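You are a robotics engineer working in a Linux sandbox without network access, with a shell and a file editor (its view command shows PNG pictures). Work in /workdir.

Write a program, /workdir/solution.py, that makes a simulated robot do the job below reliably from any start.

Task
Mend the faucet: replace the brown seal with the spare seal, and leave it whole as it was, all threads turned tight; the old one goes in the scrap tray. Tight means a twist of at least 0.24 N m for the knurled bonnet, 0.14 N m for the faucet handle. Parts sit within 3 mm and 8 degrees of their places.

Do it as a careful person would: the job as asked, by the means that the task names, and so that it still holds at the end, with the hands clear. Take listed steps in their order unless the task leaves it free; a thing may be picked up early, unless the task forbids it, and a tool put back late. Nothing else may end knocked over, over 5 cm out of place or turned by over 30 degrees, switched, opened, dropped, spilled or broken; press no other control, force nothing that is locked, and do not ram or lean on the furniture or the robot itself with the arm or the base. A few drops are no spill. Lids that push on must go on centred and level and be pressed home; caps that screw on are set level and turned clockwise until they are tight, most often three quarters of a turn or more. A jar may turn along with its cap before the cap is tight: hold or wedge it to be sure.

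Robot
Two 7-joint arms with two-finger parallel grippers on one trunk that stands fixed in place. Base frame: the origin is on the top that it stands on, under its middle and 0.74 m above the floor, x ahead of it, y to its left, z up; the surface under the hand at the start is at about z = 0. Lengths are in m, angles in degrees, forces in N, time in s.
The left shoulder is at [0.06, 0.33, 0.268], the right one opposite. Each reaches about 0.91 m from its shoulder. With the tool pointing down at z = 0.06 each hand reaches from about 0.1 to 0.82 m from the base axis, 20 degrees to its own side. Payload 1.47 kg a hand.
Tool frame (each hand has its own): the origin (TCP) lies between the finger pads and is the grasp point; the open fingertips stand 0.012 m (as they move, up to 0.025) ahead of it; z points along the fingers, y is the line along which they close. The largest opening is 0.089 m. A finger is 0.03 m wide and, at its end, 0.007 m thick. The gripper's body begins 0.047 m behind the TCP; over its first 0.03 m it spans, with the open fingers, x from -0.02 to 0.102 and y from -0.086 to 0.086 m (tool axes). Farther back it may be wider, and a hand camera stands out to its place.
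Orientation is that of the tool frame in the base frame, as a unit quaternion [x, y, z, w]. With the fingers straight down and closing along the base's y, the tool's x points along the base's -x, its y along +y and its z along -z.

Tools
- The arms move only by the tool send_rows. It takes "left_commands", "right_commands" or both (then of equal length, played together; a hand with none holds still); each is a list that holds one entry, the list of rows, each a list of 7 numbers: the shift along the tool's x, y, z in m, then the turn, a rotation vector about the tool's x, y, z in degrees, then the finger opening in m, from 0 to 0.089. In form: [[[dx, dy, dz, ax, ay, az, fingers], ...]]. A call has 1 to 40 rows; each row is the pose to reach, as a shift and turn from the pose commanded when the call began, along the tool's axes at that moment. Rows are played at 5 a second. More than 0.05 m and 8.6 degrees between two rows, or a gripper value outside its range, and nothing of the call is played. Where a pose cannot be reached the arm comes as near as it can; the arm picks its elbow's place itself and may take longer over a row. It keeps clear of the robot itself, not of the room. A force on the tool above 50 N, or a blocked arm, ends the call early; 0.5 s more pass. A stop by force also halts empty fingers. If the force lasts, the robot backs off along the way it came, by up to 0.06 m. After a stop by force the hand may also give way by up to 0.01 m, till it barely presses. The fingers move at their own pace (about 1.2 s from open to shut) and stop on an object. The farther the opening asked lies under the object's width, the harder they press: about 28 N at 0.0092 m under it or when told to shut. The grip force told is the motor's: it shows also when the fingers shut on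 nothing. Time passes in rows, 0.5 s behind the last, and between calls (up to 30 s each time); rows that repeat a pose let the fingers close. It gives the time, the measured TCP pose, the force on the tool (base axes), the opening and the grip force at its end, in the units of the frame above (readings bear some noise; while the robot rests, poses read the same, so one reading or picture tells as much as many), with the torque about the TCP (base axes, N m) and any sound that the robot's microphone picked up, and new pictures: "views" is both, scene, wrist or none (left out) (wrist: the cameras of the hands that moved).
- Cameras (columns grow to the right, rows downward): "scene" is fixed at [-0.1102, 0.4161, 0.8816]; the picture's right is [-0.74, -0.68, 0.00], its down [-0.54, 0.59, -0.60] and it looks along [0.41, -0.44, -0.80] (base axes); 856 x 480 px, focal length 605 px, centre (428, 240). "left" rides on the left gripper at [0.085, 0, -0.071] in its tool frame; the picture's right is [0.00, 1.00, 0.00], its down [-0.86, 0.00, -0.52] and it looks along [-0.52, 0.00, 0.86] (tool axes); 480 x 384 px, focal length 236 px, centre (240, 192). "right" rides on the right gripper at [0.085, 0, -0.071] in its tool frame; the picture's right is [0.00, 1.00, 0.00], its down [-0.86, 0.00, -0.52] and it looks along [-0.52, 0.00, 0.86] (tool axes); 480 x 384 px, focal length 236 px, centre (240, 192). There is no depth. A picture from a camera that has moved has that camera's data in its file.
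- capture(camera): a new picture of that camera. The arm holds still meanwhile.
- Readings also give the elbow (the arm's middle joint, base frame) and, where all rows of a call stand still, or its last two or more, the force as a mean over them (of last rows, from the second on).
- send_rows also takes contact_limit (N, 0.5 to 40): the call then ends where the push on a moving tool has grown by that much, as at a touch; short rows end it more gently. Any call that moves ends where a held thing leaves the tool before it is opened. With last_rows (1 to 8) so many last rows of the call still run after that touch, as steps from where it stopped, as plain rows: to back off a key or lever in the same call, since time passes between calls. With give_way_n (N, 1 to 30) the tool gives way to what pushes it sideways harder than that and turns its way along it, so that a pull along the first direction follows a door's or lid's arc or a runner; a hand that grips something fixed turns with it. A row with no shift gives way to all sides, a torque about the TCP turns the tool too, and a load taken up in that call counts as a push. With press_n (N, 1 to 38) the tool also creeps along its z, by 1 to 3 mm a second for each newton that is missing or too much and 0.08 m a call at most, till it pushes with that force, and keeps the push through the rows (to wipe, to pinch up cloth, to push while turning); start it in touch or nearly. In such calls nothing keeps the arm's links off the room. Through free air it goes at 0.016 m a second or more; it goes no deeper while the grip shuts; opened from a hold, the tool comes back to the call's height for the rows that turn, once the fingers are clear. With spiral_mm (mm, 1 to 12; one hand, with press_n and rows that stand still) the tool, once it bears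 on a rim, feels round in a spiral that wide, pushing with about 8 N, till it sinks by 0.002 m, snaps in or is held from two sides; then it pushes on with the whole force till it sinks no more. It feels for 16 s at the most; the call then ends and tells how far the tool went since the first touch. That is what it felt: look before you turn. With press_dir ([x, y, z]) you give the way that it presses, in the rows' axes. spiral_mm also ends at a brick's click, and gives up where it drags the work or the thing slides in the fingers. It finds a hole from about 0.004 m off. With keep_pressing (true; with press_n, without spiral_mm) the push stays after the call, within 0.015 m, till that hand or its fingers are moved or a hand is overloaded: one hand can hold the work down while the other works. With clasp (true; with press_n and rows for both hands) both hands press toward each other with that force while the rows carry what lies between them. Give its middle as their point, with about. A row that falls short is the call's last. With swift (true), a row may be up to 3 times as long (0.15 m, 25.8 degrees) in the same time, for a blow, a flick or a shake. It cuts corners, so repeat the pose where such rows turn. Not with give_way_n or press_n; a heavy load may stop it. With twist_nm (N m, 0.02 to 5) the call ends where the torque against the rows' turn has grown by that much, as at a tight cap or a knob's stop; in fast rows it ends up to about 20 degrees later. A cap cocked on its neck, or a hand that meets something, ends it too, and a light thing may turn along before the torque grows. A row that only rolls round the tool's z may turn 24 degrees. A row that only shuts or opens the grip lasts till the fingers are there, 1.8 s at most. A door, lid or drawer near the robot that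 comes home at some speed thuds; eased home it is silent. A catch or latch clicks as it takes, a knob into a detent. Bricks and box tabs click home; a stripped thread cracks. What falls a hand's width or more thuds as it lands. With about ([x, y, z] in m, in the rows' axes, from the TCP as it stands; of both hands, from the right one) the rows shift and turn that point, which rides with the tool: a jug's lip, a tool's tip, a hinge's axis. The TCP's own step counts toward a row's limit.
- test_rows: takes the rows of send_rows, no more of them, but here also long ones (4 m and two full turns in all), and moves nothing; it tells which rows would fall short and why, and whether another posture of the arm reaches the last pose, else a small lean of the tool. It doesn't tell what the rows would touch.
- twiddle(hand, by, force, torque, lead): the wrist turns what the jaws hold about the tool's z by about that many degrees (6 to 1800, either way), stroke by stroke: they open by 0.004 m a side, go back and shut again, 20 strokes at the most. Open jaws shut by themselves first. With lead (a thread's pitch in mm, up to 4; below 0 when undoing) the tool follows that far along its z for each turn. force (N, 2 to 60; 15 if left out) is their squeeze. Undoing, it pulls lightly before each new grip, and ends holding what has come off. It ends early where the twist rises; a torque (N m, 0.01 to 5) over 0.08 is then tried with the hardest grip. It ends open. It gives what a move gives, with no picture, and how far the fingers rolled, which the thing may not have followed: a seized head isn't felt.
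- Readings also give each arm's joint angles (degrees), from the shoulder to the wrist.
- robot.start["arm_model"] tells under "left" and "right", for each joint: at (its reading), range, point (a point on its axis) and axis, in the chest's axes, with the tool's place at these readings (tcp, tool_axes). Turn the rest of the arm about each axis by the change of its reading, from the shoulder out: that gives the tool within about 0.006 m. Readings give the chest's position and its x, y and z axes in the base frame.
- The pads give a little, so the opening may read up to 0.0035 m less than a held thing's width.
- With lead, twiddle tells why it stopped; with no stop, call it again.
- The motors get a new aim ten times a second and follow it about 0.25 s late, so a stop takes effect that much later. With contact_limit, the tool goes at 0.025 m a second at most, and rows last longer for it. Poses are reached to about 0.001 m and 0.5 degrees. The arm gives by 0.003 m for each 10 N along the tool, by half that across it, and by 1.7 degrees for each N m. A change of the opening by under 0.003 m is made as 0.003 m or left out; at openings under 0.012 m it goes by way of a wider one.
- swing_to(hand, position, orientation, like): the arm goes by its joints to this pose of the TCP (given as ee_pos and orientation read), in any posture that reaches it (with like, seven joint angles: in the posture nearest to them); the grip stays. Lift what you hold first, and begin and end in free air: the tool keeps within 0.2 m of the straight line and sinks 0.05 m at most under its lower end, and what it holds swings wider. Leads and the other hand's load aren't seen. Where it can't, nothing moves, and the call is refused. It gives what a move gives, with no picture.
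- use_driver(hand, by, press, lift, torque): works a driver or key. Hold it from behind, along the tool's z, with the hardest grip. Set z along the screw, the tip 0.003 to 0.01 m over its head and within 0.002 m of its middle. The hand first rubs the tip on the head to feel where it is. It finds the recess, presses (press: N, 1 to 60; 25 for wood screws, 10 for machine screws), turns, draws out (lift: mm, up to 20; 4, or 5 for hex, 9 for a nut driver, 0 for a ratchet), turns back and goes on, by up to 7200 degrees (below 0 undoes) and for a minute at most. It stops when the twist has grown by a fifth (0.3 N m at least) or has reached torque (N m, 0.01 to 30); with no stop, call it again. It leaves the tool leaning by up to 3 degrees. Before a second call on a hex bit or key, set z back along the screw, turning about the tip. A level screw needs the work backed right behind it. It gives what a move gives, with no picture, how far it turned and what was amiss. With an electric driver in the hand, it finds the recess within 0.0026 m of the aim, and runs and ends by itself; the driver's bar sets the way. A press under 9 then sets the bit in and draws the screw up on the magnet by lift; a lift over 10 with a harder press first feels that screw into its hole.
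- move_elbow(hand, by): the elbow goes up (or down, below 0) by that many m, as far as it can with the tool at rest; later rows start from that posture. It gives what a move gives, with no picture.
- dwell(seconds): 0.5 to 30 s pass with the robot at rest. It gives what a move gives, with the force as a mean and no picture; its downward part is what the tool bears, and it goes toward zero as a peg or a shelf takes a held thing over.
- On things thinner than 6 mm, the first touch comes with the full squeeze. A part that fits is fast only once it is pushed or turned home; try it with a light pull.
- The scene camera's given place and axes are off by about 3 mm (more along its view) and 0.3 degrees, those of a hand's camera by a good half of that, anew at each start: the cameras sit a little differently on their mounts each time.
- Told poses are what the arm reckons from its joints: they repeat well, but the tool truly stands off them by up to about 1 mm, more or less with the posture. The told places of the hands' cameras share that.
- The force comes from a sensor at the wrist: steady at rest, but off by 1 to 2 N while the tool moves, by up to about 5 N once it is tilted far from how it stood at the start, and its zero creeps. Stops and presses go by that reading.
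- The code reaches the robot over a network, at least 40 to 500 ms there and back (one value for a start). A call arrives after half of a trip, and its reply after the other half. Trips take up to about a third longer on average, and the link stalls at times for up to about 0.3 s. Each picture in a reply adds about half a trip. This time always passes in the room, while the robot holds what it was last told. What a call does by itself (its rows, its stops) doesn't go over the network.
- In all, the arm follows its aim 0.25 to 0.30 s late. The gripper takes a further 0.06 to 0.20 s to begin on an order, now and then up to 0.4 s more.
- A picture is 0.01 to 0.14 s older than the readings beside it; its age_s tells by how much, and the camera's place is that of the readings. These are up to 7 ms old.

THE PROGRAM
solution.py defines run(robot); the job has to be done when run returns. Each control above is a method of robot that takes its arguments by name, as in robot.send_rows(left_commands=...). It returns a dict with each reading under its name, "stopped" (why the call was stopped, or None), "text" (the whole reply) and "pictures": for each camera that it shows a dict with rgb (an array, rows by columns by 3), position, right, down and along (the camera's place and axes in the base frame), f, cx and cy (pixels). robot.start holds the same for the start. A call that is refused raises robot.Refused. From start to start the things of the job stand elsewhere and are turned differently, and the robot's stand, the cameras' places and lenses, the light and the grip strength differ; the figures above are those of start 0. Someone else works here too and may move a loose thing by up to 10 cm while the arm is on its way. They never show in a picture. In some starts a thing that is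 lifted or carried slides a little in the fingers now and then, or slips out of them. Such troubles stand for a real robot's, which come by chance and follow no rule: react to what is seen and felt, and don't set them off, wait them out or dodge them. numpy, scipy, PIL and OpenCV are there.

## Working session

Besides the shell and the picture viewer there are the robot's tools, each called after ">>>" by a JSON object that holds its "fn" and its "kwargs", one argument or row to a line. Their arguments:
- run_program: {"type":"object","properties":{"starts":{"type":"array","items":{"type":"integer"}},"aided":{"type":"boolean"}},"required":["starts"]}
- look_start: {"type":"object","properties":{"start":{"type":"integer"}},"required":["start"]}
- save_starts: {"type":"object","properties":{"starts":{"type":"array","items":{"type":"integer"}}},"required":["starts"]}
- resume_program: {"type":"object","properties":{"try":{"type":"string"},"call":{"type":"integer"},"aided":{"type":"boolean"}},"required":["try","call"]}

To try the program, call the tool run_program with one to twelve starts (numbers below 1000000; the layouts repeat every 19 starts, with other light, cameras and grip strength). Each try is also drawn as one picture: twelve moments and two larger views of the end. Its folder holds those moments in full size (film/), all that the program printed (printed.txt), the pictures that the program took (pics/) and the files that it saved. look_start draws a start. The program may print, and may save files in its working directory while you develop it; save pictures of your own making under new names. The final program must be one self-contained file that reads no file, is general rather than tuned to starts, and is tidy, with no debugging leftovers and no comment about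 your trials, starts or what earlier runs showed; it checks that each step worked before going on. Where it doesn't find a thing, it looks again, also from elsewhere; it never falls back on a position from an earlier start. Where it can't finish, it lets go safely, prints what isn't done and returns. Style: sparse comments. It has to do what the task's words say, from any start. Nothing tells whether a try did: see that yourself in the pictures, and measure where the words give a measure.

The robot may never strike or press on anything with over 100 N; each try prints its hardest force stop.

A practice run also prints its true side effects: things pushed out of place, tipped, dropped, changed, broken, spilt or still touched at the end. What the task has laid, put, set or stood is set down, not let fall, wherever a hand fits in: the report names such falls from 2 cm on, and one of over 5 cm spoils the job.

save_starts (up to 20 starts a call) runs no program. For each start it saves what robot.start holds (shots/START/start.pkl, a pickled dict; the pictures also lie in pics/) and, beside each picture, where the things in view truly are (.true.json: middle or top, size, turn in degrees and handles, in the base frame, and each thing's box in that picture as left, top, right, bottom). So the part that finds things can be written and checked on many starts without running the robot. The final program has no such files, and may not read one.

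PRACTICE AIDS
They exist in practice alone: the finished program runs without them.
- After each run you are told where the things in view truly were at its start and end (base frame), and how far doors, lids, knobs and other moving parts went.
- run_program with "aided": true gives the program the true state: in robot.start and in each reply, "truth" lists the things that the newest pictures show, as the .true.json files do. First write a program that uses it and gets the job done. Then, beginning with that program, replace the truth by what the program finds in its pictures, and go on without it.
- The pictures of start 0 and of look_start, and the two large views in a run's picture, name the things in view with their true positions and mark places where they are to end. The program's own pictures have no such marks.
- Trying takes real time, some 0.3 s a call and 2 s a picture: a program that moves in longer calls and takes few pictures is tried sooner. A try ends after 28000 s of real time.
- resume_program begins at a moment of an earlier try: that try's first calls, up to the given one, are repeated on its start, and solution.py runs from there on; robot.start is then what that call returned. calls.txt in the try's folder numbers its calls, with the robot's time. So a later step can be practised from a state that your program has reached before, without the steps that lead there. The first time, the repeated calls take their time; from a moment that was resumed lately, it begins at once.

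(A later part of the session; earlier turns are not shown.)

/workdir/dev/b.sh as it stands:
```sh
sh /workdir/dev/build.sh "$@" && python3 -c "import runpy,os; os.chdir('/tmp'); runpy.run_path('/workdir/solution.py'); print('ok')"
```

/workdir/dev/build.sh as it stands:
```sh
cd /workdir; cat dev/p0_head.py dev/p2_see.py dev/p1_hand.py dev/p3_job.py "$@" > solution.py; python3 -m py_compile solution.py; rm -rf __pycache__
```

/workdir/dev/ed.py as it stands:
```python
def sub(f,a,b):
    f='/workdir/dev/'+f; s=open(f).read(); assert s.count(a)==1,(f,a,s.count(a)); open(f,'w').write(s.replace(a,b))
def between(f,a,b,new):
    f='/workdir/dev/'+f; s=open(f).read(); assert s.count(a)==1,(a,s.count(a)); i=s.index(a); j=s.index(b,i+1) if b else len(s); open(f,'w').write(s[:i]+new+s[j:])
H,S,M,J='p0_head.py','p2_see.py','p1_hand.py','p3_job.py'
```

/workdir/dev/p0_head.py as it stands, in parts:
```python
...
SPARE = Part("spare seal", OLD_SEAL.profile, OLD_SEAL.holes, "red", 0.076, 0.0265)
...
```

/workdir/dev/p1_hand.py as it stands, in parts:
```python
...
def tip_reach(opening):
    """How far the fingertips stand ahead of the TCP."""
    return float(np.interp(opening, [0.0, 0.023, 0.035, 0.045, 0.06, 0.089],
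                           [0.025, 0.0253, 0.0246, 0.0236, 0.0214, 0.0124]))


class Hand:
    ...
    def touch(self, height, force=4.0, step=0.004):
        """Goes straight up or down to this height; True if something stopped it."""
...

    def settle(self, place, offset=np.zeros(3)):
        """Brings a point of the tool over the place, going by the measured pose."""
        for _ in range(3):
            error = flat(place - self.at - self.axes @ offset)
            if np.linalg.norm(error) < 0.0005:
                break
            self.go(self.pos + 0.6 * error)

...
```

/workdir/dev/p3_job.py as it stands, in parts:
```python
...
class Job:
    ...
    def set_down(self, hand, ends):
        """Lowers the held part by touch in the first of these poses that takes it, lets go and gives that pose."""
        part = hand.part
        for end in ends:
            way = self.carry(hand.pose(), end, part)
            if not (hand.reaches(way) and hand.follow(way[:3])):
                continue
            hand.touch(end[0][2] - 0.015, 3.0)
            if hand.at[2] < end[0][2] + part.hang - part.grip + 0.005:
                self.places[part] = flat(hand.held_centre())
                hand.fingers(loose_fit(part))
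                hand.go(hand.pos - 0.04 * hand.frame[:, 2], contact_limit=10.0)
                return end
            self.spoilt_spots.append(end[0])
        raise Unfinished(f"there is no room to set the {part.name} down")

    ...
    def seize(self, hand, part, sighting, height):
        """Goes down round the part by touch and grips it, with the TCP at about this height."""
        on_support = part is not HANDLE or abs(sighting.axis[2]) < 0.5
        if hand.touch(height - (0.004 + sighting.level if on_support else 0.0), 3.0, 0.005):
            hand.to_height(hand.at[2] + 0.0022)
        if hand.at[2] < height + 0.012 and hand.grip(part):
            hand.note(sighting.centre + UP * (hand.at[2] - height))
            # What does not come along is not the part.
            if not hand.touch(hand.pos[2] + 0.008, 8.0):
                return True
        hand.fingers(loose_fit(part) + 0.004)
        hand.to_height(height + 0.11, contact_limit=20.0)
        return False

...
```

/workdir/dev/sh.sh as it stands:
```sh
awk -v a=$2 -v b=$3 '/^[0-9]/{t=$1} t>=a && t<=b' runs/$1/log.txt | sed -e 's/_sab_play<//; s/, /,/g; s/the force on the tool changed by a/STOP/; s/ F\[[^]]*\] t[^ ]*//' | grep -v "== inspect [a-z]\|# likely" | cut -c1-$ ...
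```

```bash
cd /workdir && sed -n 400,760p dev/p3_job.py
```

```text
        """Holds the shut fingers slanting toward the faucet's side, one above the other; False if out of reach."""
        self.use(hand).fingers(0.0)
        hand.swing((0.28, 0.1 * hand.sign, 0.3), 0, 0)
        for spin, yaw in hand.sign * np.array(list(product((90.0, -90.0), (90.0, 80.0, 70.0)))):
            start, *stroke = [(self.faucet + [ahead, hand.sign * aside, 0.03], yaw, RAKE_LEAN) for ahead, aside
                              in ((0.0, 0.09), (-0.024, 0.065), (-0.024, 0.025), (0.032, 0.065), (0.032, 0.025))]
            way = self.route(hand.pose(), start)
            spun = [(*way[-1], spin)]
            if hand.reaches(way + spun + stroke):
                return hand.follow(way) and hand.follow(spun)
        return False

    def rake(self, hand, part, top, strokes):
        """Reaches in under the faucet's body, presses on a part this high and draws it out.

        Each stroke is a place relative to the faucet. With no height, the strokes push along the plate instead.
        """
        self.make_room(self.faucet + [-0.02, 0.1 * hand.sign, 0.0])
        if not self.lean_in(hand):
            return
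        high, inward = hand.pose(), tool_axes(hand.yaw)[:, 0]
        for ahead, aside in strokes:
            inner = self.faucet + [np.clip(ahead, -0.06, 0.032), hand.sign * aside, PLATE_TOP + top + 0.0025]
            inner += RAKE_BELOW * UP - RAKE_AHEAD * inward
            outer = inner - inward * max(0.05 - aside, 0.02)
            if not hand.go(outer, *high[1:], step=0.005, contact_limit=5.0):
                continue
            if not hand.go(inner, step=0.004, contact_limit=5.0):
                hand.go(hand.at - 0.001 * inward)
            caught = top and hand.touch(inner[2] - 0.007, 4.0, 0.002)
            if caught:
                hand.go(hand.at - 0.001 * UP)
            hand.go(flat(outer) + hand.pos[2] * UP, step=0.004, contact_limit=20.0)
            if caught:
                self.places[part] = flat(outer + RAKE_AHEAD * inward) + 0.004 * inward
                break
        hand.follow([high, (*high, 0.0)], step=0.02)

    def sweep(self, part, aheads=(-0.024, 0.004, 0.032)):
        """Brings out a flat part that lies under the faucet's body: one hand pushes it through to the other."""
        self.rake(self.right, part, 0.0, product(aheads, [-0.005]))
        self.rake(self.left, part, part.height, product(aheads, [0.015]))

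    def shift(self, part, views, sighting):
        """Takes a part from wherever it lies toward where it is wanted, turning it upright where it can."""
        self.standing.discard(part)
        self.places[part] = flat(sighting.centre)
        ahead, aside = (sighting.centre - self.faucet)[:2]
        tries = len(self.missed(part, sighting.centre))
        if tries == 1:
            self.make_room(sighting.centre)
        # On the faucet's plate, rakes and grips take turns; near the body the rake comes first.
        if -0.06 < ahead < 0.062 and abs(aside) < 0.056 and (tries + (abs(aside) < 0.036)) % 2:
            self.misses.append((part, sighting.centre, self.faucet))
            if abs(aside) < 0.008:
                self.sweep(part, [ahead])
            else:
                self.rake(self.left if aside > 0 else self.right, part, 2 * part.resting(sighting.axis),
                          [(ahead, abs(aside) + 0.004)])
            return
        for hand in self.hands_for(part, sighting.centre):
            spots = (self.free_spots if hand is self.left else self.destinations)(part, sighting.centre)
            plan = self.plan_shift(hand, part, views, sighting, spots)
            if plan:
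                break
        else:
            self.misses.append((part, sighting.centre, self.faucet))
            return
        way, pose, ends = plan
        hand.opening = loose_fit(part) + 0.004
        try:
            if hand.follow(way) and self.seize(hand, part, sighting, pose[0][2]):
                if self.set_down(hand, ends + [pose]) is not pose and part is not OLD_SEAL:
                    self.standing.add(part)
            else:
                self.misses.append((part, sighting.centre, fingertips(part, pose)))
        except Dropped:
            self.places[part] = flat(hand.held_centre())
            self.back_off()

    def make_ready(self, part):
        """Sees to it that the part stands upright on a free spot; gives the place of its axis."""
        for _ in range(16):
            views, sighting = self.find(part)
            seen = flat(sighting.centre)
            if part in self.standing and sighting.axis[2] > 0.5 and apart(seen, self.places[part]) < 0.015:
                return self.places[part].copy() if apart(seen, self.places[part]) < 0.002 else seen
            self.shift(part, views, sighting)
        raise Unfinished(f"the {part.name} could not be stood up")

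    def take(self, part):
        """Picks a part up straight, knowing where its axis lies in the fingers."""
        hand = self.left
        for _ in range(5):
            place = self.make_ready(part)
            hand.opening = loose_fit(part) + 0.004
            held = self.hover(hand, [(place + UP * part.grip, 0 if part is HANDLE else 90, 0)])
            if held and hand.touch(part.grip, 4.0, 0.005):
                hand.to_height(hand.at[2] + 0.002)
            if held and part is HANDLE:
                hand.settle(place)
            held = held and hand.at[2] < part.grip + 0.005 and hand.grip(part)
            if held and part is not HANDLE:
                # Each grip slides the part to the middle along the line on which the fingers close.
                place[0] = hand.at[0]
                hand.fingers(loose_fit(part))
                hand.roll_to(0)
                if part is SPARE:
                    hand.fingers(SOFT_GRIP, part)
                else:
                    held = hand.grip(part)
            self.standing.discard(part)
            if held:
                hand.note(np.array([place[0], hand.at[1], part.height / 2]))
                del self.places[part]
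                return
            self.spoilt_spots.append(place)
            self.back_off()
        raise Unfinished(f"the {part.name} could not be picked up")

    def back_off(self):
        for hand in (self.left, self.right):
            if not hand.parked:
                hand.fingers(max(hand.opening, 0.05))
                hand.to_height(max(hand.pos[2], 0.16), step=0.02)

    # On the faucet

    def descend(self, hand, axis, height, opening):
        """Comes down the faucet's axis with this opening; True if it gets to the height."""
        if apart(hand.pos, axis) > 0.01 and not self.hover(hand, [(axis + height * UP, 0, 0)]):
            raise Unfinished("the faucet is out of reach")
        hand.fingers(opening)
        hand.go(axis + hand.pos[2] * UP, 0, 0)
        return not hand.touch(height, 4.0, 0.005) or hand.at[2] < height + 0.003

    def feel_part(self, hand, part, axis):
        """Lowers the fingertips on both sides of the spindle; gives the height of the part's bottom, if it is there."""
        start = SPINDLE_TOP + part.height + 0.032
        self.descend(hand, axis, start, max(hand.opening, loose_fit(part)))
        self.descend(hand, axis, part.seat + part.height + 0.005, 0.015)
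        if part is SPARE:
            hand.touch(part.seat + part.height + 0.014, 30.0, 0.001)
        bottom = hand.at[2] - tip_reach(0.015) - part.height
        hand.to_height(hand.at[2] + 0.004)
        return bottom if bottom > part.seat - (0.002 if part is BONNET else 0.004) else None

    def hold_on_faucet(self, hand, part, axis, bottom):
        """Grips a part that sits on the faucet with its bottom at this height."""
        if not (self.descend(hand, axis, bottom + part.grip, loose_fit(part)) and hand.grip(part)):
            raise Dropped
        hand.note(axis + UP * (bottom + part.height / 2))

    def regrip(self, part, yaw):
        """Opens, turns the wrist alone to this yaw and grips again; gives the twist sensor's zero."""
        hand = self.left
        hand.fingers(loose_fit(part))
        hand.roll_to(yaw)
        hand.settle(self.faucet)
        zero = hand.twist
        if not hand.grip(part):
            raise Dropped
        hand.note(self.faucet + UP * (hand.at[2] - part.grip + part.height / 2))
        return zero

    def thread_holds(self):
        """A light pull tells whether the held part is on its thread."""
        hand = self.left
        height = hand.pos[2]
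        if not hand.touch(height + 0.007, 4.5, 0.003):
            return False
        hand.to_height(height, step=0.004)
        return True

    def lift_off(self, hand, part, axis, bottom):
        """Takes hold of the topmost part on the faucet and brings it clear of the spindle."""
        self.hold_on_faucet(hand, part, axis, bottom)
        for _ in range(18):
            if not (part.tight and self.thread_holds()):
                break
            hand.go(hand.pos + 0.0007 * UP, 180, turn=20.0)
            self.regrip(part, 0)
        clear = max(SPINDLE_TOP + part.hang + 0.002, hand.pos[2] + 0.002)
        if not (hand.wring(clear) if part in SEALS else not hand.touch(clear, 15.0, 0.005)):
            raise Dropped

    def lost(self, hand, part, axis):
        """After a slip: the height of the part's bottom if it is on the spindle, else None."""
        below = flat(hand.held_centre())
        self.back_off()
        bottom = self.feel_part(hand, part, axis)
        if bottom is None and apart(below, axis) > 0.07:
            self.places[part] = below
        return bottom

    def take_off(self, hand, part, axis, bottom):
        """Takes a part off the faucet and sets it down, unless it slips out on the way."""
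        for _ in range(6):
            spots = self.destinations(part, self.faucet)
            try:
                self.lift_off(self.use(hand), part, axis, bottom)
                self.mounted.remove(part)
                self.put_away(hand, spots)
                return
            except Dropped:
                bottom = self.lost(hand, part, axis)
                self.mounted = [other for other in self.mounted if other is not part] + [part] * (bottom is not None)
                if bottom is None:
                    return
        raise Unfinished(f"the {part.name} does not come off")

    def set_aside(self, part):
        self.take_off(self.left, part, self.faucet, part.seat)
        self.make_ready(part)

    def scrap(self, part):
        self.locate_tray()
        axis = self.feel_axis(self.right, part)
        self.take_off(self.right, part, self.faucet if axis is None else axis, part.seat)
        with suppress(Unfinished):      # the faucet is put together even if the old seal stays lost
            for _ in range(12):
                views, sighting = self.find(part)
                self.places[part] = flat(sighting.centre)
                self.locate_tray()
                self.scrapped = self.in_tray(sighting.centre)
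                if self.scrapped:
                    return
                self.shift(part, views, sighting)
        self.withdraw()

    def line_up(self, part):
        """Brings the held part over the spindle; gives the height of the TCP over the part's bottom."""
        hand = self.left
        grip = hand.hold[2] + part.height / 2
        over = self.faucet + UP * (SPINDLE_TOP + 0.01 + part.height / 2) - tool_axes(0) @ hand.hold
        if not hand.follow(self.route(hand.pose(), (over, 0, 0), part)):
            return None
        hand.settle(self.faucet, hand.hold)
        return grip

    def push_on(self, seal, grip):
        """Starts the seal on the spindle in a soft grip, then works it down in a hard one."""
        hand = self.left
        hand.touch(SPINDLE_TOP + grip - 0.005, 3.0, 0.0015)
        hand.to_height(hand.at[2] - 0.004, step=0.001)
        hand.fingers(0.0, seal)
        if hand.width < 0.0195:     # with the spindle in it, it would stay round
            return False
        hand.wring(seal.seat + grip + 0.004)
        return True

    def slip_on(self, part, grip):
        """Feels the held part's hole down the spindle with light straight touches."""
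        hand = self.left
        offsets = lattice(0.003, 0.0002)
        chance = np.exp(-(offsets ** 2).sum(1) / (2 * 0.001 ** 2))
        for attempt in range(16):
            hand.touch(part.seat + grip - 0.004, 5.0, 0.0025)
            tried, bottom = flat(hand.held_centre()) - self.faucet, hand.at[2] - grip
            if part.tight:
                if self.thread_holds():
                    return True
            elif bottom < (part.seat if attempt < 5 else SPINDLE_TOP - 0.017) + 0.008:
                return True
            else:
                hand.to_height(hand.at[2] + 0.004)
            chance *= 1 - 0.9 * np.exp(-((offsets - tried) ** 2).sum(1) / (2 * 0.0006 ** 2))
            hand.go(hand.pos + flat(self.faucet + offsets[chance.argmax()] - hand.held_centre()))
        return False

    def screw_tight(self, part):
        """Half turns until the twist rises, then small steps until it is well above what the part needs."""
        hand = self.left
        height, slack = hand.at[2], 5
        for _ in range(14):
            zero, above = self.regrip(part, 180), 0
            while hand.yaw > -10 and (slack < 5 or hand.yaw > 1):
                if slack < 5:
                    hand.go(yaw=hand.yaw - 3)
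                    twist = hand.twist - zero
                    slack = 0 if twist > 0.06 else slack + 1
                    above = above + 1 if twist > 1.15 * part.tight else 0
                    if above > 5 or twist > 1.45 * part.tight:
                        return True
                elif not hand.go(flat(hand.pos) + UP * (height - 0.002 * (hand.yaw > 179)), 0, turn=10.0, twist_nm=0.07):
                    slack, height = 0, hand.pos[2]
            height = hand.at[2]
        return False

    def mount(self, part):
        """Brings a loose part onto the spindle; gives the height of its bottom there, or None."""
        hand = self.left
        spots = self.free_spots(part, self.faucet)
        try:
            self.take(part)
            grip = self.line_up(part)
            if not (grip and (self.push_on if part is SPARE else self.slip_on)(part, grip)):
                hand.touch(max(hand.pos[2], SPINDLE_TOP + part.hang + 0.002), 15.0, 0.005)
                self.put_away(hand, spots)
                return None
        except Dropped:
            return self.lost(hand, part, self.faucet)
        return self.feel_part(hand, part, self.faucet)

    def put_on(self, part):
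        hand = self.use(self.left)
        for _ in range(8):
            bottom = self.mount(part)
            if bottom is None:
                continue
            self.mounted.append(part)
            tight = True
            if part.tight:
                try:
                    self.hold_on_faucet(hand, part, self.faucet, bottom)
                    tight = self.screw_tight(part)
                except Dropped:
                    tight = False
                bottom = self.feel_part(hand, part, self.faucet) or part.seat
            if tight and bottom < part.seat + 0.0025:
                return
            self.take_off(hand, part, self.faucet, bottom)
        raise Unfinished(f"the {part.name} does not go home")

    def withdraw(self):
        """Sets down whatever is still held and parks both arms."""
        for hand in (self.left, self.right):
            with suppress(Dropped):
                if hand.part:
                    hand.touch(0.02)
        self.back_off()
        self.use(self.left)
        self.use(self.right)


def run(robot):
    job = Job(robot)
    steps = [("find the faucet", job.locate_faucet), ("lay the spare seal ready", partial(job.make_ready, SPARE)),
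             *[(f"take the {part.name} off", partial(job.set_aside, part)) for part in (HANDLE, BONNET, RING)],
             ("take the brown seal off", partial(job.scrap, OLD_SEAL)),
             *[(f"put the {part.name} on", partial(job.put_on, part)) for part in (SPARE, RING, BONNET, HANDLE)]]
    try:
        while steps:
            steps[0][1]()
            del steps[0]
    except (Unfinished, robot.Refused) as reason:
        print(f"Stopped: {reason}.")
    with suppress(robot.Refused):
        job.withdraw()
    undone = [name for name, _ in steps] + ["put the brown seal in the scrap tray"] * (not job.scrapped)
    print(f"Not done: {', '.join(undone)}." if undone else "The faucet is mended.")
```

```bash
cd /workdir && sh dev/b.sh dev/dbg.py && cat dev/ov.py | head -60
```

```text
ok
import sys,re,os
for d in sys.argv[1:]:
    if not os.path.exists(d+'/log.txt'): print(d,'no log'); continue
    t=0; out=[]; touches=0; tw=0; tilt=0; inop=None; n=0; part=''
    for l in open(d+'/log.txt'):
        l=l.strip()
        if l[0].isdigit():
            t=int(float(l.split()[0]))
            if 'touch<slip_on' in l: touches+=1
            m=re.search(r'F\[(.*?)\] t(\S+)',l); F=max(abs(float(x)) for x in m[1].split(',')); tw=float(m[2])
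            if F>18: out.append(f'{t}:F{F:.0f}@{l.split()[2][:22]}')
            if 'passed its' in l: out.append(f'{t}:FORCESTOP@{l.split()[2][:22]}')
            if 'SHORT' in l or 'block' in l: out.append(f'{t}:SHORT@{l.split()[2][:22]}')
            if 'left the tool' in l: out.append(f'{t}:SLIP')
            if 'crack' in l: out.append(f'{t}:CRACK')
            if inop:
                for x in re.findall(r' y-?\d+ t(\d+)(?: |$)',l): tilt=max(tilt,int(x))
        elif l.startswith('# find_loose'): last=l
        elif l.startswith('== inspect ->'):
            m=re.search(r'find_loose (\w+).*? (-?\d\.\d\d) \[(.*?)\] ax\[(.*?)\].* n(\d)',last); ax=float(m[4].split(', ')[2])
            if 'None' in l: out.append(f"{t}:no-{m[1][:3]}{m[2]}")
            elif m[5]!='1': out.append(f"{t}:{m[1][:3]}{m[2]}@{','.join(str(round(float(x))) for x in m[3].split(', '))}/{'up' if ax>.5 else 'inv' if ax<-.5 else 'lie'}")
        elif l.startswith('== sight_handle ->') and float(l.split()[3])<.6: out.append('fa'+l.split()[3])
        elif l.startswith('# likely') and t>130: out.append('survey')
        elif l.startswith('== DROPPED'): out.append(f'DROP@{l.split()[-1]}')
        elif l.startswith('== SAB'): out.append(f'{t}:{l[3:].replace(" ","")}')
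        elif l.startswith('== rake ->'): out.append(f"{t}:{'push' if ', 0.0,' in l else 'rake'}{l[13].upper()}")
        elif l.startswith('== shift') and '->' not in l: out.append('shift')
        elif re.match(r'== (slip_on|push_on) [a-z]',l): touches=0; tilt=0; inop=1
        elif re.match(r'== (slip_on|push_on) ->',l):
            if 'True' not in l or touches>3: out.append(f"{t}:{l[3:7]}{'' if 'True' in l else 'FAIL'}x{touches}t{tilt}")
            inop=None
        elif l.startswith('== feel_part ->'): out.append('f'+l.split()[-1][:4])
        elif l.startswith('== screw_tight ->'): out.append(f"tw{tw}{'' if 'True' in l else 'FAIL'}")
    print(d.split('/')[-1][4:],t,' '.join(out[:60]),'...' if len(out)>60 else '')
```

>>> {"fn": "run_program", "kwargs": {
  "starts": [400,401,402,403,404,405,406,407,408,409,410,411]
}}

```text
start 400: the program ran to its end; ended at 1046 s after 524 calls; force stops 0; side effects: none; picture: runs/045_start400/film.png
truly, at the start (base frame, m): spare seal middle [0.301, 0.137, 0.015], turned 17.0 degrees; knurled bonnet middle [0.27, -0.105, 0.08], turned -90.0 degrees; faucet handle middle [0.27, -0.105, 0.14], turned -90.0 degrees; scrap top [0.29, -0.405, 0.004], turned -90.0 degrees; faucet leaflet middle [0.566, -0.174, 0.133], turned -88.0 degrees; scrap tray middle [0.29, -0.405, 0.01], turned -90.0 degrees
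truly, at the end (base frame, m): knurled bonnet middle [0.27, -0.105, 0.081], turned 82.0 degrees; faucet handle middle [0.27, -0.105, 0.14], turned -82.0 degrees; brown seal middle [0.288, -0.405, 0.009], turned -120.0 degrees; scrap top [0.29, -0.405, 0.004], turned -90.0 degrees; tin beaker middle [0.38, 0.75, 0.058], turned -90.0 degrees; scrap tray middle [0.29, -0.405, 0.01], turned -90.0 degrees; bath cover middle [0.245, 0.79, 0.017], turned -90.0 degrees; tin beaker middle [0.38, 0.845, 0.058], turned -90.0 degrees
The faucet is mended.

start 401: the program ran to its end; ended at 856 s after 428 calls; force stops 0; side effects: none; picture: runs/045_start401/film.png
truly, at the start (base frame, m): spare seal middle [0.401, 0.34, 0.005], turned -166.0 degrees; knurled bonnet middle [0.17, 0.045, 0.08], turned -90.0 degrees; faucet handle middle [0.17, 0.045, 0.14], turned -90.0 degrees; faucet leaflet middle [0.501, 0.091, 0.133], turned -96.0 degrees
truly, at the end (base frame, m): knurled bonnet middle [0.17, 0.045, 0.081], turned 104.0 degrees; faucet handle middle [0.17, 0.045, 0.14], turned -115.0 degrees; brown seal middle [0.19, -0.255, 0.009], turned -60.0 degrees; scrap top [0.19, -0.255, 0.004], turned -90.0 degrees; tin beaker middle [0.28, 0.9, 0.058], turned -90.0 degrees
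The faucet is mended.

start 402: the program ran to its end; ended at 1075 s after 489 calls; force stops 0; side effects: none; picture: runs/045_start402/film.png
truly, at the start (base frame, m): spare seal middle [0.314, 0.136, 0.005], turned -137.0 degrees; knurled bonnet middle [0.22, 0.045, 0.08], turned -90.0 degrees; faucet handle middle [0.22, 0.045, 0.14], turned -90.0 degrees; scrap top [0.24, -0.255, 0.004], turned -90.0 degrees; faucet leaflet middle [0.528, -0.016, 0.133], turned -83.0 degrees; scrap tray middle [0.24, -0.255, 0.01], turned -90.0 degrees
truly, at the end (base frame, m): faucet handle middle [0.22, 0.045, 0.14], turned 97.0 degrees; brown seal middle [0.235, -0.255, 0.009], turned -90.0 degrees; scrap top [0.24, -0.255, 0.004], turned -90.0 degrees; scrap tray middle [0.24, -0.255, 0.01], turned -90.0 degrees
The faucet is mended.

start 403: the program ran to its end; ended at 847 s after 443 calls; force stops 0; side effects: none; picture: runs/045_start403/film.png
truly, at the start (base frame, m): spare seal middle [0.111, 0.116, 0.005], turned 72.0 degrees; knurled bonnet middle [0.27, -0.005, 0.08], turned -90.0 degrees; faucet handle middle [0.27, -0.005, 0.14], turned -90.0 degrees; scrap top [0.29, -0.305, 0.004], turned -90.0 degrees; scrap tray middle [0.29, -0.305, 0.01], turned -90.0 degrees; faucet leaflet middle [0.532, -0.025, 0.133], turned -72.0 degrees
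truly, at the end (base frame, m): knurled bonnet middle [0.27, -0.005, 0.081], turned 109.0 degrees; faucet handle middle [0.27, -0.005, 0.14], turned -122.0 degrees; brown seal middle [0.29, -0.305, 0.009], turned -90.0 degrees; scrap top [0.29, -0.305, 0.004], turned -90.0 degrees; scrap tray middle [0.29, -0.305, 0.01], turned -90.0 degrees
The faucet is mended.

start 404: the program ran to its end; ended at 873 s after 444 calls; force stops 0; side effects: none; picture: runs/045_start404/film.png
truly, at the start (base frame, m): spare seal middle [0.337, 0.159, 0.005], turned 84.0 degrees; knurled bonnet middle [0.22, -0.055, 0.08], turned -90.0 degrees; faucet handle middle [0.22, -0.055, 0.14], turned -90.0 degrees; scrap top [0.24, -0.355, 0.004], turned -90.0 degrees; faucet leaflet middle [0.556, -0.017, 0.133], turned -90.0 degrees; scrap tray middle [0.24, -0.355, 0.01], turned -90.0 degrees
truly, at the end (base frame, m): knurled bonnet middle [0.22, -0.055, 0.08], turned 88.0 degrees; faucet handle middle [0.22, -0.055, 0.14], turned -80.0 degrees; brown seal middle [0.24, -0.355, 0.009], turned -120.0 degrees; scrap top [0.24, -0.355, 0.004], turned -90.0 degrees; scrap tray middle [0.24, -0.355, 0.01], turned -90.0 degrees
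The faucet is mended.

start 405: the program ran to its end; ended at 920 s after 450 calls; force stops 0; side effects: none; picture: runs/045_start405/film.png
truly, at the start (base frame, m): spare seal middle [0.215, 0.152, 0.015], turned 118.0 degrees; knurled bonnet middle [0.22, -0.005, 0.08], turned -90.0 degrees; faucet handle middle [0.22, -0.005, 0.14], turned -90.0 degrees; scrap top [0.24, -0.305, 0.004], turned -90.0 degrees; faucet leaflet middle [0.472, -0.048, 0.133], turned -109.0 degrees; scrap tray middle [0.24, -0.305, 0.01], turned -90.0 degrees
truly, at the end (base frame, m): knurled bonnet middle [0.22, -0.005, 0.081], turned 104.0 degrees; faucet handle middle [0.22, -0.005, 0.14], turned -91.0 degrees; brown seal middle [0.239, -0.309, 0.009], turned -164.0 degrees; scrap top [0.24, -0.305, 0.004], turned -90.0 degrees; scrap tray middle [0.24, -0.305, 0.01], turned -90.0 degrees
The faucet is mended.

start 406: the program ran to its end; ended at 823 s after 450 calls; force stops 0; side effects: none; picture: runs/045_start406/film.png
truly, at the start (base frame, m): spare seal middle [0.364, 0.126, 0.005], turned -84.0 degrees; knurled bonnet middle [0.22, 0.045, 0.08], turned -90.0 degrees; faucet handle middle [0.22, 0.045, 0.14], turned -90.0 degrees; scrap top [0.24, -0.255, 0.004], turned -90.0 degrees; faucet leaflet middle [0.528, -0.022, 0.133], turned -100.0 degrees; scrap tray middle [0.24, -0.255, 0.01], turned -90.0 degrees
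truly, at the end (base frame, m): knurled bonnet middle [0.22, 0.045, 0.081], turned 103.0 degrees; faucet handle middle [0.22, 0.045, 0.14], turned -86.0 degrees; brown seal middle [0.239, -0.25, 0.009], turned -90.0 degrees; scrap top [0.24, -0.255, 0.004], turned -90.0 degrees; tin beaker middle [0.33, 0.9, 0.058], turned -90.0 degrees; scrap tray middle [0.24, -0.255, 0.01], turned -90.0 degrees
The faucet is mended.

start 407: the program ran to its end; ended at 850 s after 458 calls; force stops 1, the hardest at 50 N; side effects: none; picture: runs/045_start407/film.png
truly, at the start (base frame, m): spare seal middle [0.395, 0.304, 0.005], turned 122.0 degrees; knurled bonnet middle [0.27, -0.005, 0.08], turned -90.0 degrees; faucet handle middle [0.27, -0.005, 0.14], turned -90.0 degrees; scrap top [0.29, -0.305, 0.004], turned -90.0 degrees; faucet leaflet middle [0.544, -0.015, 0.133], turned -83.0 degrees; scrap tray middle [0.29, -0.305, 0.01], turned -90.0 degrees
truly, at the end (base frame, m): knurled bonnet middle [0.27, -0.005, 0.081], turned 89.0 degrees; faucet handle middle [0.27, -0.005, 0.14], turned -132.0 degrees; brown seal middle [0.29, -0.305, 0.009], turned -90.0 degrees; scrap top [0.29, -0.305, 0.004], turned -90.0 degrees; scrap tray middle [0.29, -0.305, 0.01], turned -90.0 degrees
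The faucet is mended.

start 408: the program ran to its end; ended at 939 s after 480 calls; force stops 1, the hardest at 50 N; side effects: none; picture: runs/045_start408/film.png
truly, at the start (base frame, m): spare seal middle [0.182, 0.254, 0.005], turned 27.0 degrees; knurled bonnet middle [0.27, -0.105, 0.08], turned -90.0 degrees; faucet handle middle [0.27, -0.105, 0.14], turned -90.0 degrees; scrap top [0.29, -0.405, 0.004], turned -90.0 degrees; faucet leaflet middle [0.573, -0.025, 0.133], turned -108.0 degrees; scrap tray middle [0.29, -0.405, 0.01], turned -90.0 degrees
truly, at the end (base frame, m): knurled bonnet middle [0.27, -0.105, 0.081], turned 106.0 degrees; faucet handle middle [0.27, -0.105, 0.14], turned -88.0 degrees; brown seal middle [0.29, -0.404, 0.009], turned -120.0 degrees; scrap top [0.29, -0.405, 0.004], turned -90.0 degrees; tin beaker middle [0.38, 0.75, 0.058], turned -90.0 degrees; scrap tray middle [0.29, -0.405, 0.01], turned -90.0 degrees; bath cover middle [0.245, 0.79, 0.017], turned -90.0 degrees; tin beaker middle [0.38, 0.845, 0.058], turned -90.0 degrees
The faucet is mended.

start 409: the program ran to its end; ended at 1019 s after 438 calls; force stops 0; side effects: none; picture: runs/045_start409/film.png
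truly, at the start (base frame, m): spare seal middle [0.162, 0.212, 0.005], turned -85.0 degrees; knurled bonnet middle [0.22, 0.045, 0.08], turned -90.0 degrees; faucet handle middle [0.22, 0.045, 0.14], turned -90.0 degrees; scrap top [0.24, -0.255, 0.004], turned -90.0 degrees; faucet leaflet middle [0.525, 0.171, 0.133], turned -94.0 degrees; scrap tray middle [0.24, -0.255, 0.01], turned -90.0 degrees
truly, at the end (base frame, m): knurled bonnet middle [0.22, 0.045, 0.081], turned 102.0 degrees; faucet handle middle [0.22, 0.045, 0.14], turned 98.0 degrees; brown seal middle [0.239, -0.255, 0.009], turned -92.0 degrees; scrap top [0.24, -0.255, 0.004], turned -90.0 degrees; scrap tray middle [0.24, -0.255, 0.01], turned -90.0 degrees
The faucet is mended.

start 410: the program ran to its end; ended at 893 s after 435 calls; force stops 0; side effects: none; picture: runs/045_start410/film.png
truly, at the start (base frame, m): knurled bonnet middle [0.27, -0.005, 0.08], turned -90.0 degrees; faucet handle middle [0.27, -0.005, 0.14], turned -90.0 degrees; scrap top [0.29, -0.305, 0.004], turned -90.0 degrees; faucet leaflet middle [0.584, 0.098, 0.133], turned -75.0 degrees; scrap tray middle [0.29, -0.305, 0.01], turned -90.0 degrees
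truly, at the end (base frame, m): knurled bonnet middle [0.27, -0.005, 0.081], turned 101.0 degrees; faucet handle middle [0.27, -0.005, 0.14], turned -82.0 degrees; brown seal middle [0.29, -0.305, 0.009], turned -90.0 degrees; scrap top [0.29, -0.305, 0.004], turned -90.0 degrees; scrap tray middle [0.29, -0.305, 0.01], turned -90.0 degrees
The faucet is mended.

start 411: the program ran to its end; ended at 839 s after 435 calls; force stops 0; side effects: none; picture: runs/045_start411/film.png
truly, at the start (base frame, m): spare seal middle [0.375, 0.146, 0.005], turned -59.0 degrees; knurled bonnet middle [0.27, 0.045, 0.08], turned -90.0 degrees; faucet handle middle [0.27, 0.045, 0.14], turned -90.0 degrees; scrap top [0.29, -0.255, 0.004], turned -90.0 degrees; faucet leaflet middle [0.547, 0.102, 0.133], turned -93.0 degrees; scrap tray middle [0.29, -0.255, 0.01], turned -90.0 degrees
truly, at the end (base frame, m): knurled bonnet middle [0.27, 0.045, 0.081], turned 105.0 degrees; faucet handle middle [0.27, 0.045, 0.14], turned -82.0 degrees; brown seal middle [0.295, -0.255, 0.009], turned -90.0 degrees; scrap top [0.29, -0.255, 0.004], turned -90.0 degrees; scrap tray middle [0.29, -0.255, 0.01], turned -90.0 degrees
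The faucet is mended.
```

```bash
cd /workdir && python3 dev/ov.py runs/045_*
```

```text
start400 1045 shift 513:F20@to_height<touch<feel_p f-0.3 551:no-whi0.09 survey 611:no-whi0.23 634:whi0.90@404,121,4/up shift f-0.2 f4.6 tw0.39 f0.0 f3.7 tw0.23 f-0.9 
start401 856 shift f-0.7 f-0.7 f4.1 tw0.38 f-0.6 f2.8 tw0.23 f-1.7 
start402 1074 shift 142:no-spa0.15 survey shift 602:bro0.67@236,-255,4/up f-0.3 f-0.3 f4.2 tw0.38 f-0.3 f3.0 tw0.21 f-1.5 
start403 847 shift 418:bro0.73@292,-304,4/up 494:F25@to_height<touch<feel_p 495:SLIP f-0.1 f0.4 f5.1 tw0.4 f0.6 f4.0 tw0.21 f-0.9 
start404 872 fa0.54 fa0.51 shift 432:bro0.71@240,-355,4/up 509:F22@to_height<touch<feel_p f-0.6 f-0.4 f4.0 tw0.36 f-0.7 f3.3 tw0.21 f-1.7 
start405 920 shift 530:F22@to_height<touch<feel_p f-0.2 f-0.1 f4.5 tw0.42 f0.2 f3.5 tw0.22 f-1.1 
start406 822 shift 484:F26@to_height<touch<feel_p f-0.2 f-0.1 f4.4 tw0.37 f0.1 f3.3 tw0.25 f-1.1 
start407 849 shift 416:bro0.73@291,-305,4/up 460:SLIP DROP@push_on 480:F24@to_height<touch<feel_p 481:FORCESTOP@to_height<feel_part<lo f-0.3 517:slipx4t0 f0.1 f4.7 tw0.42 f0.1 f3.4 tw0.21 f-0.9 
start408 939 shift 492:spa0.93@166,146,4/up shift 521:FORCESTOP@to_height<touch<set_do 587:F22@to_height<touch<feel_p 588:SLIP f-0.5 f-0.4 f4.4 tw0.32 f-0.1 f3.3 tw0.18 f-1.4 
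start409 1018 shift 623:F26@to_height<touch<feel_p f-0.6 f-0.3 f4.4 tw0.43 f0.0 f3.0 tw0.22 f-1.5 
start410 892 shift 529:F23@to_height<touch<feel_p 530:SLIP f-0.3 f0.0 f4.3 tw0.37 f0.0 f3.3 tw0.19 f-1.4 
start411 839 shift 500:F25@to_height<touch<feel_p f-0.4 f-0.6 f4.1 tw0.44 f-0.5 f2.7 tw0.22 f-1.8 
```

```bash
cd /workdir && sh dev/sh.sh 045_start407 445 490 200; echo; sh dev/sh.sh 045_start408 470 530 200; echo; sh dev/sh.sh 045_start403 478 500 200
```

```text
446.5 l fingers<grip<take [191.7,114.2,26.5] y90 w15.2 
448.2 l fingers<take<mount [191.7,114.2,26.4] y90 w39.2 
450.0 l roll_to<take<mount [191.5,113.9,26.5] y0 w39.2 
451.6 l fingers<take<mount [191.4,113.9,26.5] y-0 w19.5 
== take -> [-0.26 -0.04 22.  ]
454.0 l line_up<mount<put_on [270.0,-4.8,162.8] y-0 w19.5 
== push_on spare seal
457.9 l to_height<touch<push_on [269.5,-4.9,141.1] y-0 w19.5 STOP
460.0 l to_height<push_on<mount [269.8,-5.2,139.7] y-0 w19.5 the held thing left the tool; the 
== DROPPED in push_on
461.2 l fingers<back_off<lost [269.8,-5.2,139.7] y-0 w49.6 
462.2 l to_height<back_off<lost [269.6,-5.1,160.5] y-0 w49.6 
== feel_part spare seal
463.4 l fingers<descend<feel_part [269.6,-5.1,160.2] y-0 w49.6 
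464.3 l descend<feel_part<lost [269.6,-5.1,160.2] y-0 w49.6 
465.1 l to_height<touch<descend [269.6,-5.5,157.1] y-0 w49.6 
466.9 l fingers<descend<feel_part [269.6,-5.5,157.0] y-0 w14.4 
467.7 l descend<feel_part<lost [269.6,-5.5,157.0] y-0 w14.4 
469.1 l to_height<touch<descend [270.2,-6.2,148.7] y-0 w14.4 STOP
477.7 l to_height<touch<feel_part [270.8,-6.0,116.5] y-0 w15.2 
480.3 l to_height<touch<feel_part [270.8,-6.3,109.9] y0 w15.7 
481.2 l to_height<feel_part<lost [270.2,-5.5,110.2] y-0 w14.4 the force on the tool passed its l
== feel_part -> -0.3
== put_on -> None
== put_on white pressure ring
== take white pressure ring
483.3 l hover<inspect<find [396.5,-103.0,139.8] y-0 w59.5 
  # find_loose white pressure ring 0.92 [397.2,-101.8,4.0] ax[0.0,0.0,1.0] lv0.0 n1 0.5s
== inspect -> 0.92 [397.2,-101.8,4.0] ax[0.0,0.0,1.0] lv0.0
487.9 l hover<take<mount [396.7,-102.7,110.2] y90 w42.9 

470.2 l to_height<touch<take [198.4,95.2,26.3] y90 w42.9 
472.3 l fingers<grip<take [198.4,95.2,26.3] y90 w0.0 
474.4 l fingers<back_off<take [198.4,95.2,26.3] y90 w49.5 
476.4 l to_height<back_off<take [198.2,94.9,159.8] y90 w49.5 
480.5 l hover<inspect<find [198.6,95.5,139.4] y-0 w59.6 
  # find_loose spare seal 0.45 [158.8,134.3,21.5] ax[0.91,0.41,0.0] lv0.01 n1 0.6s
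485.0 l hover<inspect<find [198.8,95.3,139.4] y90 w59.6 
  # find_loose spare seal 0.58 [166.7,138.5,14.5] ax[0.0,0.0,1.0] lv0.01 n2 1.1s
492.2 l hover<inspect<find [177.0,124.1,139.5] y-90 w59.6 
  # find_loose spare seal 0.93 [165.7,145.5,4.5] ax[0.0,0.0,1.0] lv0.0 n3 1.5s
== inspect -> 0.93 [165.7,145.5,4.5] ax[0.0,0.0,1.0] lv0.0
== shift spare seal
501.0 l shift<make_ready<take [165.8,144.9,109.6] y90 w42.9 
505.6 l to_height<touch<seize [166.0,145.6,23.7] y90 w42.5 STOP
506.5 l to_height<seize<shift [165.9,145.6,26.3] y90 w42.9 
508.4 l fingers<grip<seize [165.9,145.6,26.3] y90 w16.1 
509.5 l to_height<touch<seize [165.7,146.0,33.9] y90 w16.1 
515.5 l set_down<shift<make_ready [137.8,119.4,111.3] y-90 w16.1 
521.3 l to_height<touch<set_down [137.0,120.5,25.3] y-90 w16.1 the force on the tool passed its l
523.0 l fingers<set_down<shift [137.5,119.7,25.3] y-90 w39.2 
525.2 l set_down<shift<make_ready [137.1,120.4,65.3] y-90 w39.2 
== shift -> None

478.6 l wring<push_on<mount [269.5,-4.8,110.2] y-0 w21.3 
== push_on -> True
== feel_part spare seal
480.6 l fingers<descend<feel_part [269.6,-4.9,110.2] y-0 w38.3 
481.6 l descend<feel_part<mount [268.7,-4.4,107.0] y-0 w38.3 
484.4 l to_height<touch<descend [269.0,-4.6,158.0] y-0 w38.3 
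486.3 l fingers<descend<feel_part [269.0,-4.7,157.8] y-0 w14.3 
487.1 l descend<feel_part<mount [269.0,-4.7,157.8] y-0 w14.3 
489.7 l to_height<touch<descend [268.7,-4.9,118.7] y-0 w14.3 STOP
494.4 l to_height<touch<feel_part [269.1,-5.9,110.1] y-0 w15.9 
495.3 l to_height<feel_part<mount [268.6,-4.5,114.1] y-0 w14.3 the held thing left the tool; the 
== feel_part -> -0.1
== put_on -> None
== put_on white pressure ring
== take white pressure ring
497.5 l hover<inspect<find [403.3,-120.2,140.0] y-0 w59.7 
  # find_loose white pressure ring 0.91 [403.2,-119.8,4.0] ax[0.0,0.0,1.0] lv0.0 n1 0.5s
== inspect -> 0.91 [403.2,-119.8,4.0] ax[0.0,0.0,1.0] lv0.0
```

```bash
cd /workdir && cp -r dev/p0_head.py dev/p1_hand.py dev/p2_see.py dev/p3_job.py /tmp/ && mkdir -p dev/bak4 && cp dev/p0_head.py dev/p1_hand.py dev/p2_see.py dev/p3_job.py dev/bak4/ && for s in 400 401 402 403 404 405 406 407 408 409 410 411; do echo "-- $s"; awk '/== push_on ->|DROPPED in push_on/{f=1} f&&/touch<(feel_part|descend)/{print $1,$3,$4,$5,$6,$9,$10,$11,$13,$14} /== feel_part ->/{if(f){exit}}' runs/045_start$s/log.txt | tail -2; done; grep -h "521.3" runs/045_start408/log.txt; grep -n "passed its" -r runs/045_start408/calls.txt | head
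```

```text
-- 400
509.5 to_height<touch<descend [270.0, -105.2, 116.9] F[0.5, -0.1, -0.2] the force
513.8 to_height<touch<feel_part [270.2, -106.2, 109.9] F[-3.3, 6.4, 20.5]  
-- 401
505.0 to_height<touch<descend [168.5, 45.6, 118.0] F[0.3, -0.3, 0.3] the force
509.8 to_height<touch<feel_part [168.5, 45.2, 109.5] F[-0.1, -0.5, 1.5] the force
-- 402
682.0 to_height<touch<descend [219.9, 44.0, 120.8] F[0.0, 0.5, 0.9] the force
687.8 to_height<touch<feel_part [220.2, 43.7, 109.9] F[0.1, 0.7, 2.2] the force
-- 403
489.7 to_height<touch<descend [268.7, -4.9, 118.7] F[-0.5, 0.1, 0.4] the force
494.4 to_height<touch<feel_part [269.1, -5.9, 110.1] F[-7.1, 7.7, 24.9]  
-- 404
505.0 to_height<touch<descend [220.4, -55.7, 119.9] F[-0.2, 0.1, 0.1] the force
509.9 to_height<touch<feel_part [220.2, -55.9, 109.6] F[-4.2, 6.2, 21.9]  
-- 405
524.9 to_height<touch<descend [220.1, -5.8, 120.1] F[0.3, 0.3, -0.1] the force
530.0 to_height<touch<feel_part [220.2, -7.0, 110.0] F[-5.1, 7.2, 22.2]  
-- 406
479.6 to_height<touch<descend [219.9, 44.6, 117.8] F[-0.4, -0.2, 0.3] the force
484.0 to_height<touch<feel_part [220.0, 43.4, 110.0] F[-8.2, 6.0, 26.3]  
-- 407
477.7 to_height<touch<feel_part [270.8, -6.0, 116.5] F[-3.1, 4.1, 16.6]  
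480.3 to_height<touch<feel_part [270.8, -6.3, 109.9] F[-5.6, 6.5, 24.3]  
-- 408
582.8 to_height<touch<descend [268.8, -105.4, 118.3] F[1.0, -0.6, -0.2] the force
587.5 to_height<touch<feel_part [269.7, -106.1, 109.7] F[-3.8, 7.5, 22.4]  
-- 409
618.2 to_height<touch<descend [219.0, 44.5, 118.5] F[0.2, -0.6, -0.6] the force
623.3 to_height<touch<feel_part [218.0, 43.9, 109.6] F[-6.3, 6.5, 25.9]  
-- 410
524.6 to_height<touch<descend [270.1, -5.2, 119.0] F[-0.9, 0.5, 0.6] the force
529.6 to_height<touch<feel_part [270.1, -6.0, 109.9] F[-5.3, 8.6, 23.1]  
-- 411
495.4 to_height<touch<descend [270.4, 45.7, 117.9] F[0.5, -0.3, 0.4] the force
500.0 to_height<touch<feel_part [270.2, 44.1, 109.8] F[-5.9, 7.0, 25.3]  
521.3 l to_height<touch<set_down [137.0, 120.5, 25.3] y-90 w16.1 F[1.2, -0.7, 0.0] t-0.03 the force on the tool passed its l
```

```bash
cd /workdir && cat > /tmp/e.py <<'EOF'
import sys; sys.path.insert(0,'/workdir/dev')
from ed import *
sub(M,'''    def settle(self, place''','''    def land(self, due, lowest):
        """Goes down till it touches, at a crawl from just over the height where that is due."""
        return self.touch(due + 0.004, 3.0, 0.005) or self.touch(lowest, 3.0, 0.0015)

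    def settle(self, place''')
sub(J,"hand.touch(end[0][2] - 0.015, 3.0)","hand.land(end[0][2], end[0][2] - 0.015)")
sub(J,"if hand.touch(height - (0.004 + sighting.level if on_support else 0.0), 3.0, 0.005):","if hand.land(height, height - (0.004 + sighting.level if on_support else 0.0)):")
sub(J,'''        if part is SPARE:
            hand.touch(part.seat + part.height + 0.014, 30.0, 0.001)
''','''        home = part.seat + part.height + tip_reach(0.015)
        for beyond in (0.005, 0.008, 0.012):    # the arm's give turns these into ever firmer pushes
            if part is SPARE and hand.at[2] > home + 0.0005:
                hand.touch(home - beyond, 30.0, 0.001)
''')
sub(J,'''gives the height of the part's bottom, if it is there."""''','''gives the height of the part's bottom, if it is there.

        The spare seal is pushed home on the way.
        """''')
EOF
python3 /tmp/e.py && sh dev/b.sh dev/dbg.py dev/x8.py
```

```text
ok
```

>>> {"fn": "run_program", "kwargs": {
  "starts": [420,421,422,423,425,426],
  "aided": true
}}

```text
start 420: the program ran to its end; ended at 2246 s after 1763 calls; force stops 0; side effects: none; picture: runs/046_start420/film.png
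truly, at the start (base frame, m): spare seal middle [0.401, 0.34, 0.005], turned -166.0 degrees; knurled bonnet middle [0.17, 0.045, 0.08], turned -90.0 degrees; faucet handle middle [0.17, 0.045, 0.14], turned -90.0 degrees; scrap top [0.19, -0.255, 0.004], turned -90.0 degrees; faucet leaflet middle [0.501, 0.091, 0.133], turned -96.0 degrees; silver coin middle [0.78, 0.315, 0.191], turned 32.0 degrees; silver coin middle [0.78, 0.35, 0.191], turned 109.0 degrees
truly, at the end (base frame, m): spare seal middle [0.306, 0.173, 0.005], turned 22.0 degrees; white pressure ring middle [-0.055, 0.115, 0.004], turned -91.0 degrees; knurled bonnet middle [0.293, 0.196, 0.021], turned -163.0 degrees; faucet handle middle [0.275, -0.071, 0.035], turned -11.0 degrees; brown seal middle [0.184, -0.262, 0.009], turned -142.0 degrees; scrap top [0.19, -0.255, 0.004], turned -90.0 degrees

start 421: the program ran to its end; ended at 6528 s after 3626 calls; force stops 0; side effects: bt seal on the floor; bt nut on the floor; bt worn was dropped, not set down; picture: runs/046_start421/film.png
truly, at the start (base frame, m): spare seal middle [0.314, 0.136, 0.005], turned -137.0 degrees; knurled bonnet middle [0.22, 0.045, 0.08], turned -90.0 degrees; faucet handle middle [0.22, 0.045, 0.14], turned -90.0 degrees; scrap top [0.24, -0.255, 0.004], turned -90.0 degrees; faucet leaflet middle [0.528, -0.016, 0.133], turned -83.0 degrees; scrap tray middle [0.24, -0.255, 0.01], turned -90.0 degrees
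truly, at the end (base frame, m): white pressure ring middle [0.202, 0.016, 0.01], turned -87.0 degrees; faucet handle middle [0.367, 0.151, 0.014], turned 135.0 degrees; scrap top [0.24, -0.255, 0.004], turned -90.0 degrees; scrap tray middle [0.24, -0.255, 0.01], turned -90.0 degrees

start 422: the program ran to its end; ended at 2644 s after 1362 calls; force stops 1, the hardest at 50 N; side effects: none; picture: runs/046_start422/film.png
truly, at the start (base frame, m): spare seal middle [0.112, 0.116, 0.005], turned 72.0 degrees; knurled bonnet middle [0.27, -0.005, 0.08], turned -90.0 degrees; faucet handle middle [0.27, -0.005, 0.14], turned -90.0 degrees; scrap top [0.29, -0.305, 0.004], turned -90.0 degrees; faucet leaflet middle [0.532, -0.025, 0.133], turned -72.0 degrees; scrap tray middle [0.29, -0.305, 0.01], turned -90.0 degrees
truly, at the end (base frame, m):

start 423: the program ran to its end; ended at 1476 s after 876 calls; force stops 4, the hardest at 61 N; side effects: bt seal on the floor; picture: runs/046_start423/film.png
truly, at the start (base frame, m): spare seal middle [0.337, 0.159, 0.005], turned 84.0 degrees; knurled bonnet middle [0.22, -0.055, 0.08], turned -90.0 degrees; faucet handle middle [0.22, -0.055, 0.14], turned -90.0 degrees; scrap top [0.24, -0.355, 0.004], turned -90.0 degrees; faucet leaflet middle [0.556, -0.017, 0.133], turned -90.0 degrees; scrap tray middle [0.24, -0.355, 0.01], turned -90.0 degrees
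truly, at the end (base frame, m): white pressure ring middle [0.096, -0.265, 0.004], turned -109.0 degrees; knurled bonnet middle [0.221, -0.053, 0.102], turned -110.0 degrees; faucet handle middle [0.319, 0.088, 0.035], turned -171.0 degrees; brown seal middle [0.239, -0.353, 0.015], turned -150.0 degrees; scrap top [0.24, -0.355, 0.004], turned -90.0 degrees; scrap tray middle [0.24, -0.355, 0.01], turned -90.0 degrees

start 425: the program ran to its end; ended at 5135 s after 3596 calls; force stops 0; side effects: none; picture: runs/046_start425/film.png
truly, at the start (base frame, m): spare seal middle [0.364, 0.126, 0.005], turned -84.0 degrees; knurled bonnet middle [0.22, 0.045, 0.08], turned -90.0 degrees; faucet handle middle [0.22, 0.045, 0.14], turned -90.0 degrees; scrap top [0.24, -0.255, 0.004], turned -90.0 degrees; faucet leaflet middle [0.528, -0.022, 0.133], turned -100.0 degrees; scrap tray middle [0.24, -0.255, 0.01], turned -90.0 degrees
truly, at the end (base frame, m): white pressure ring middle [0.247, 0.033, 0.01], turned 115.0 degrees; knurled bonnet middle [0.323, -0.069, 0.017], turned 75.0 degrees; faucet handle middle [0.154, 0.299, 0.014], turned 79.0 degrees; scrap tray middle [0.24, -0.255, 0.01], turned -90.0 degrees; tin beaker middle [0.33, 0.9, 0.058], turned -90.0 degrees

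start 426: the program ran to its end; ended at 1971 s after 908 calls; force stops 0; side effects: none; picture: runs/046_start426/film.png
truly, at the start (base frame, m): spare seal middle [0.396, 0.304, 0.005], turned 122.0 degrees; knurled bonnet middle [0.27, -0.005, 0.08], turned -90.0 degrees; faucet handle middle [0.27, -0.005, 0.14], turned -90.0 degrees; scrap top [0.29, -0.305, 0.004], turned -90.0 degrees; faucet leaflet middle [0.544, -0.015, 0.133], turned -83.0 degrees; scrap tray middle [0.29, -0.305, 0.01], turned -90.0 degrees
truly, at the end (base frame, m): spare seal middle [0.236, -0.168, 0.005], turned 99.0 degrees; white pressure ring middle [0.181, 0.102, 0.004], turned 83.0 degrees; knurled bonnet middle [0.362, 0.142, 0.017], turned 141.0 degrees; faucet handle middle [0.376, -0.125, 0.035], turned 33.0 degrees; brown seal middle [0.29, -0.31, 0.015], turned 0.0 degrees; scrap top [0.29, -0.305, 0.004], turned -90.0 degrees; scrap tray middle [0.29, -0.305, 0.01], turned -90.0 degrees; tin beaker middle [0.38, 0.85, 0.058], turned -90.0 degrees
```

```bash
cd /workdir && ls runs | tail -8 && for d in runs/046_*; do echo $d; grep -h "== SAB" $d/log.txt | tr '\n' ';' | sed 's/== SAB //g'; echo; done
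```

```text
045_start410
045_start411
046_start420
046_start421
046_start422
046_start423
046_start425
046_start426
runs/046_start420
drop brown [-19, -15];ok;drop white [21, 5];FAILED the white pressure ring was not found;drop knurl [6, 15];ok;drop spare [27, -7];ok;drop fauce [20, 28];ok;dropped;
runs/046_start421
drop brown [17, -3];ok;drop white [-18, -29];FAILED the white pressure ring was not found;drop knurl [26, 36];FAILED the knurled bonnet could not be stood up;drop spare [-10, 4];FAILED the spare seal was not found;dropped;
runs/046_start422
drop brown [-28, 18];ok;drop white [-10, -18];ok;drop knurl [15, -1];FAILED the knurled bonnet was not found;drop spare [11, -3];ok;drop white [20, 38];ok;drop fauce [10, -1];ok;
runs/046_start423
drop brown [31, -8];ok;drop white [11, -21];ok;drop knurl [3, 8];FAILED the knurled bonnet does not come off;drop spare [-5, -1];FAILED the spare seal does not come off;drop white [-2, -24];FAILED the white pressure ring does not come off;drop fauce [-3, 23];ok;
runs/046_start425
drop brown [22, -30];ok;drop white [35, -2];FAILED the white pressure ring was not found;drop knurl [32, 25];ok;drop spare [-10, 9];ok;drop fauce [-22, 7];FAILED the faucet handle was not found;drop knurl [-6, -12];ok;
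runs/046_start426
drop brown [-9, -14];ok;drop white [30, 19];ok;drop knurl [2, 4];ok;drop spare [10, -11];ok;drop white [10, 17];ok;drop fauce [35, 11];ok;drop knurl [-23, -37];ok;
```

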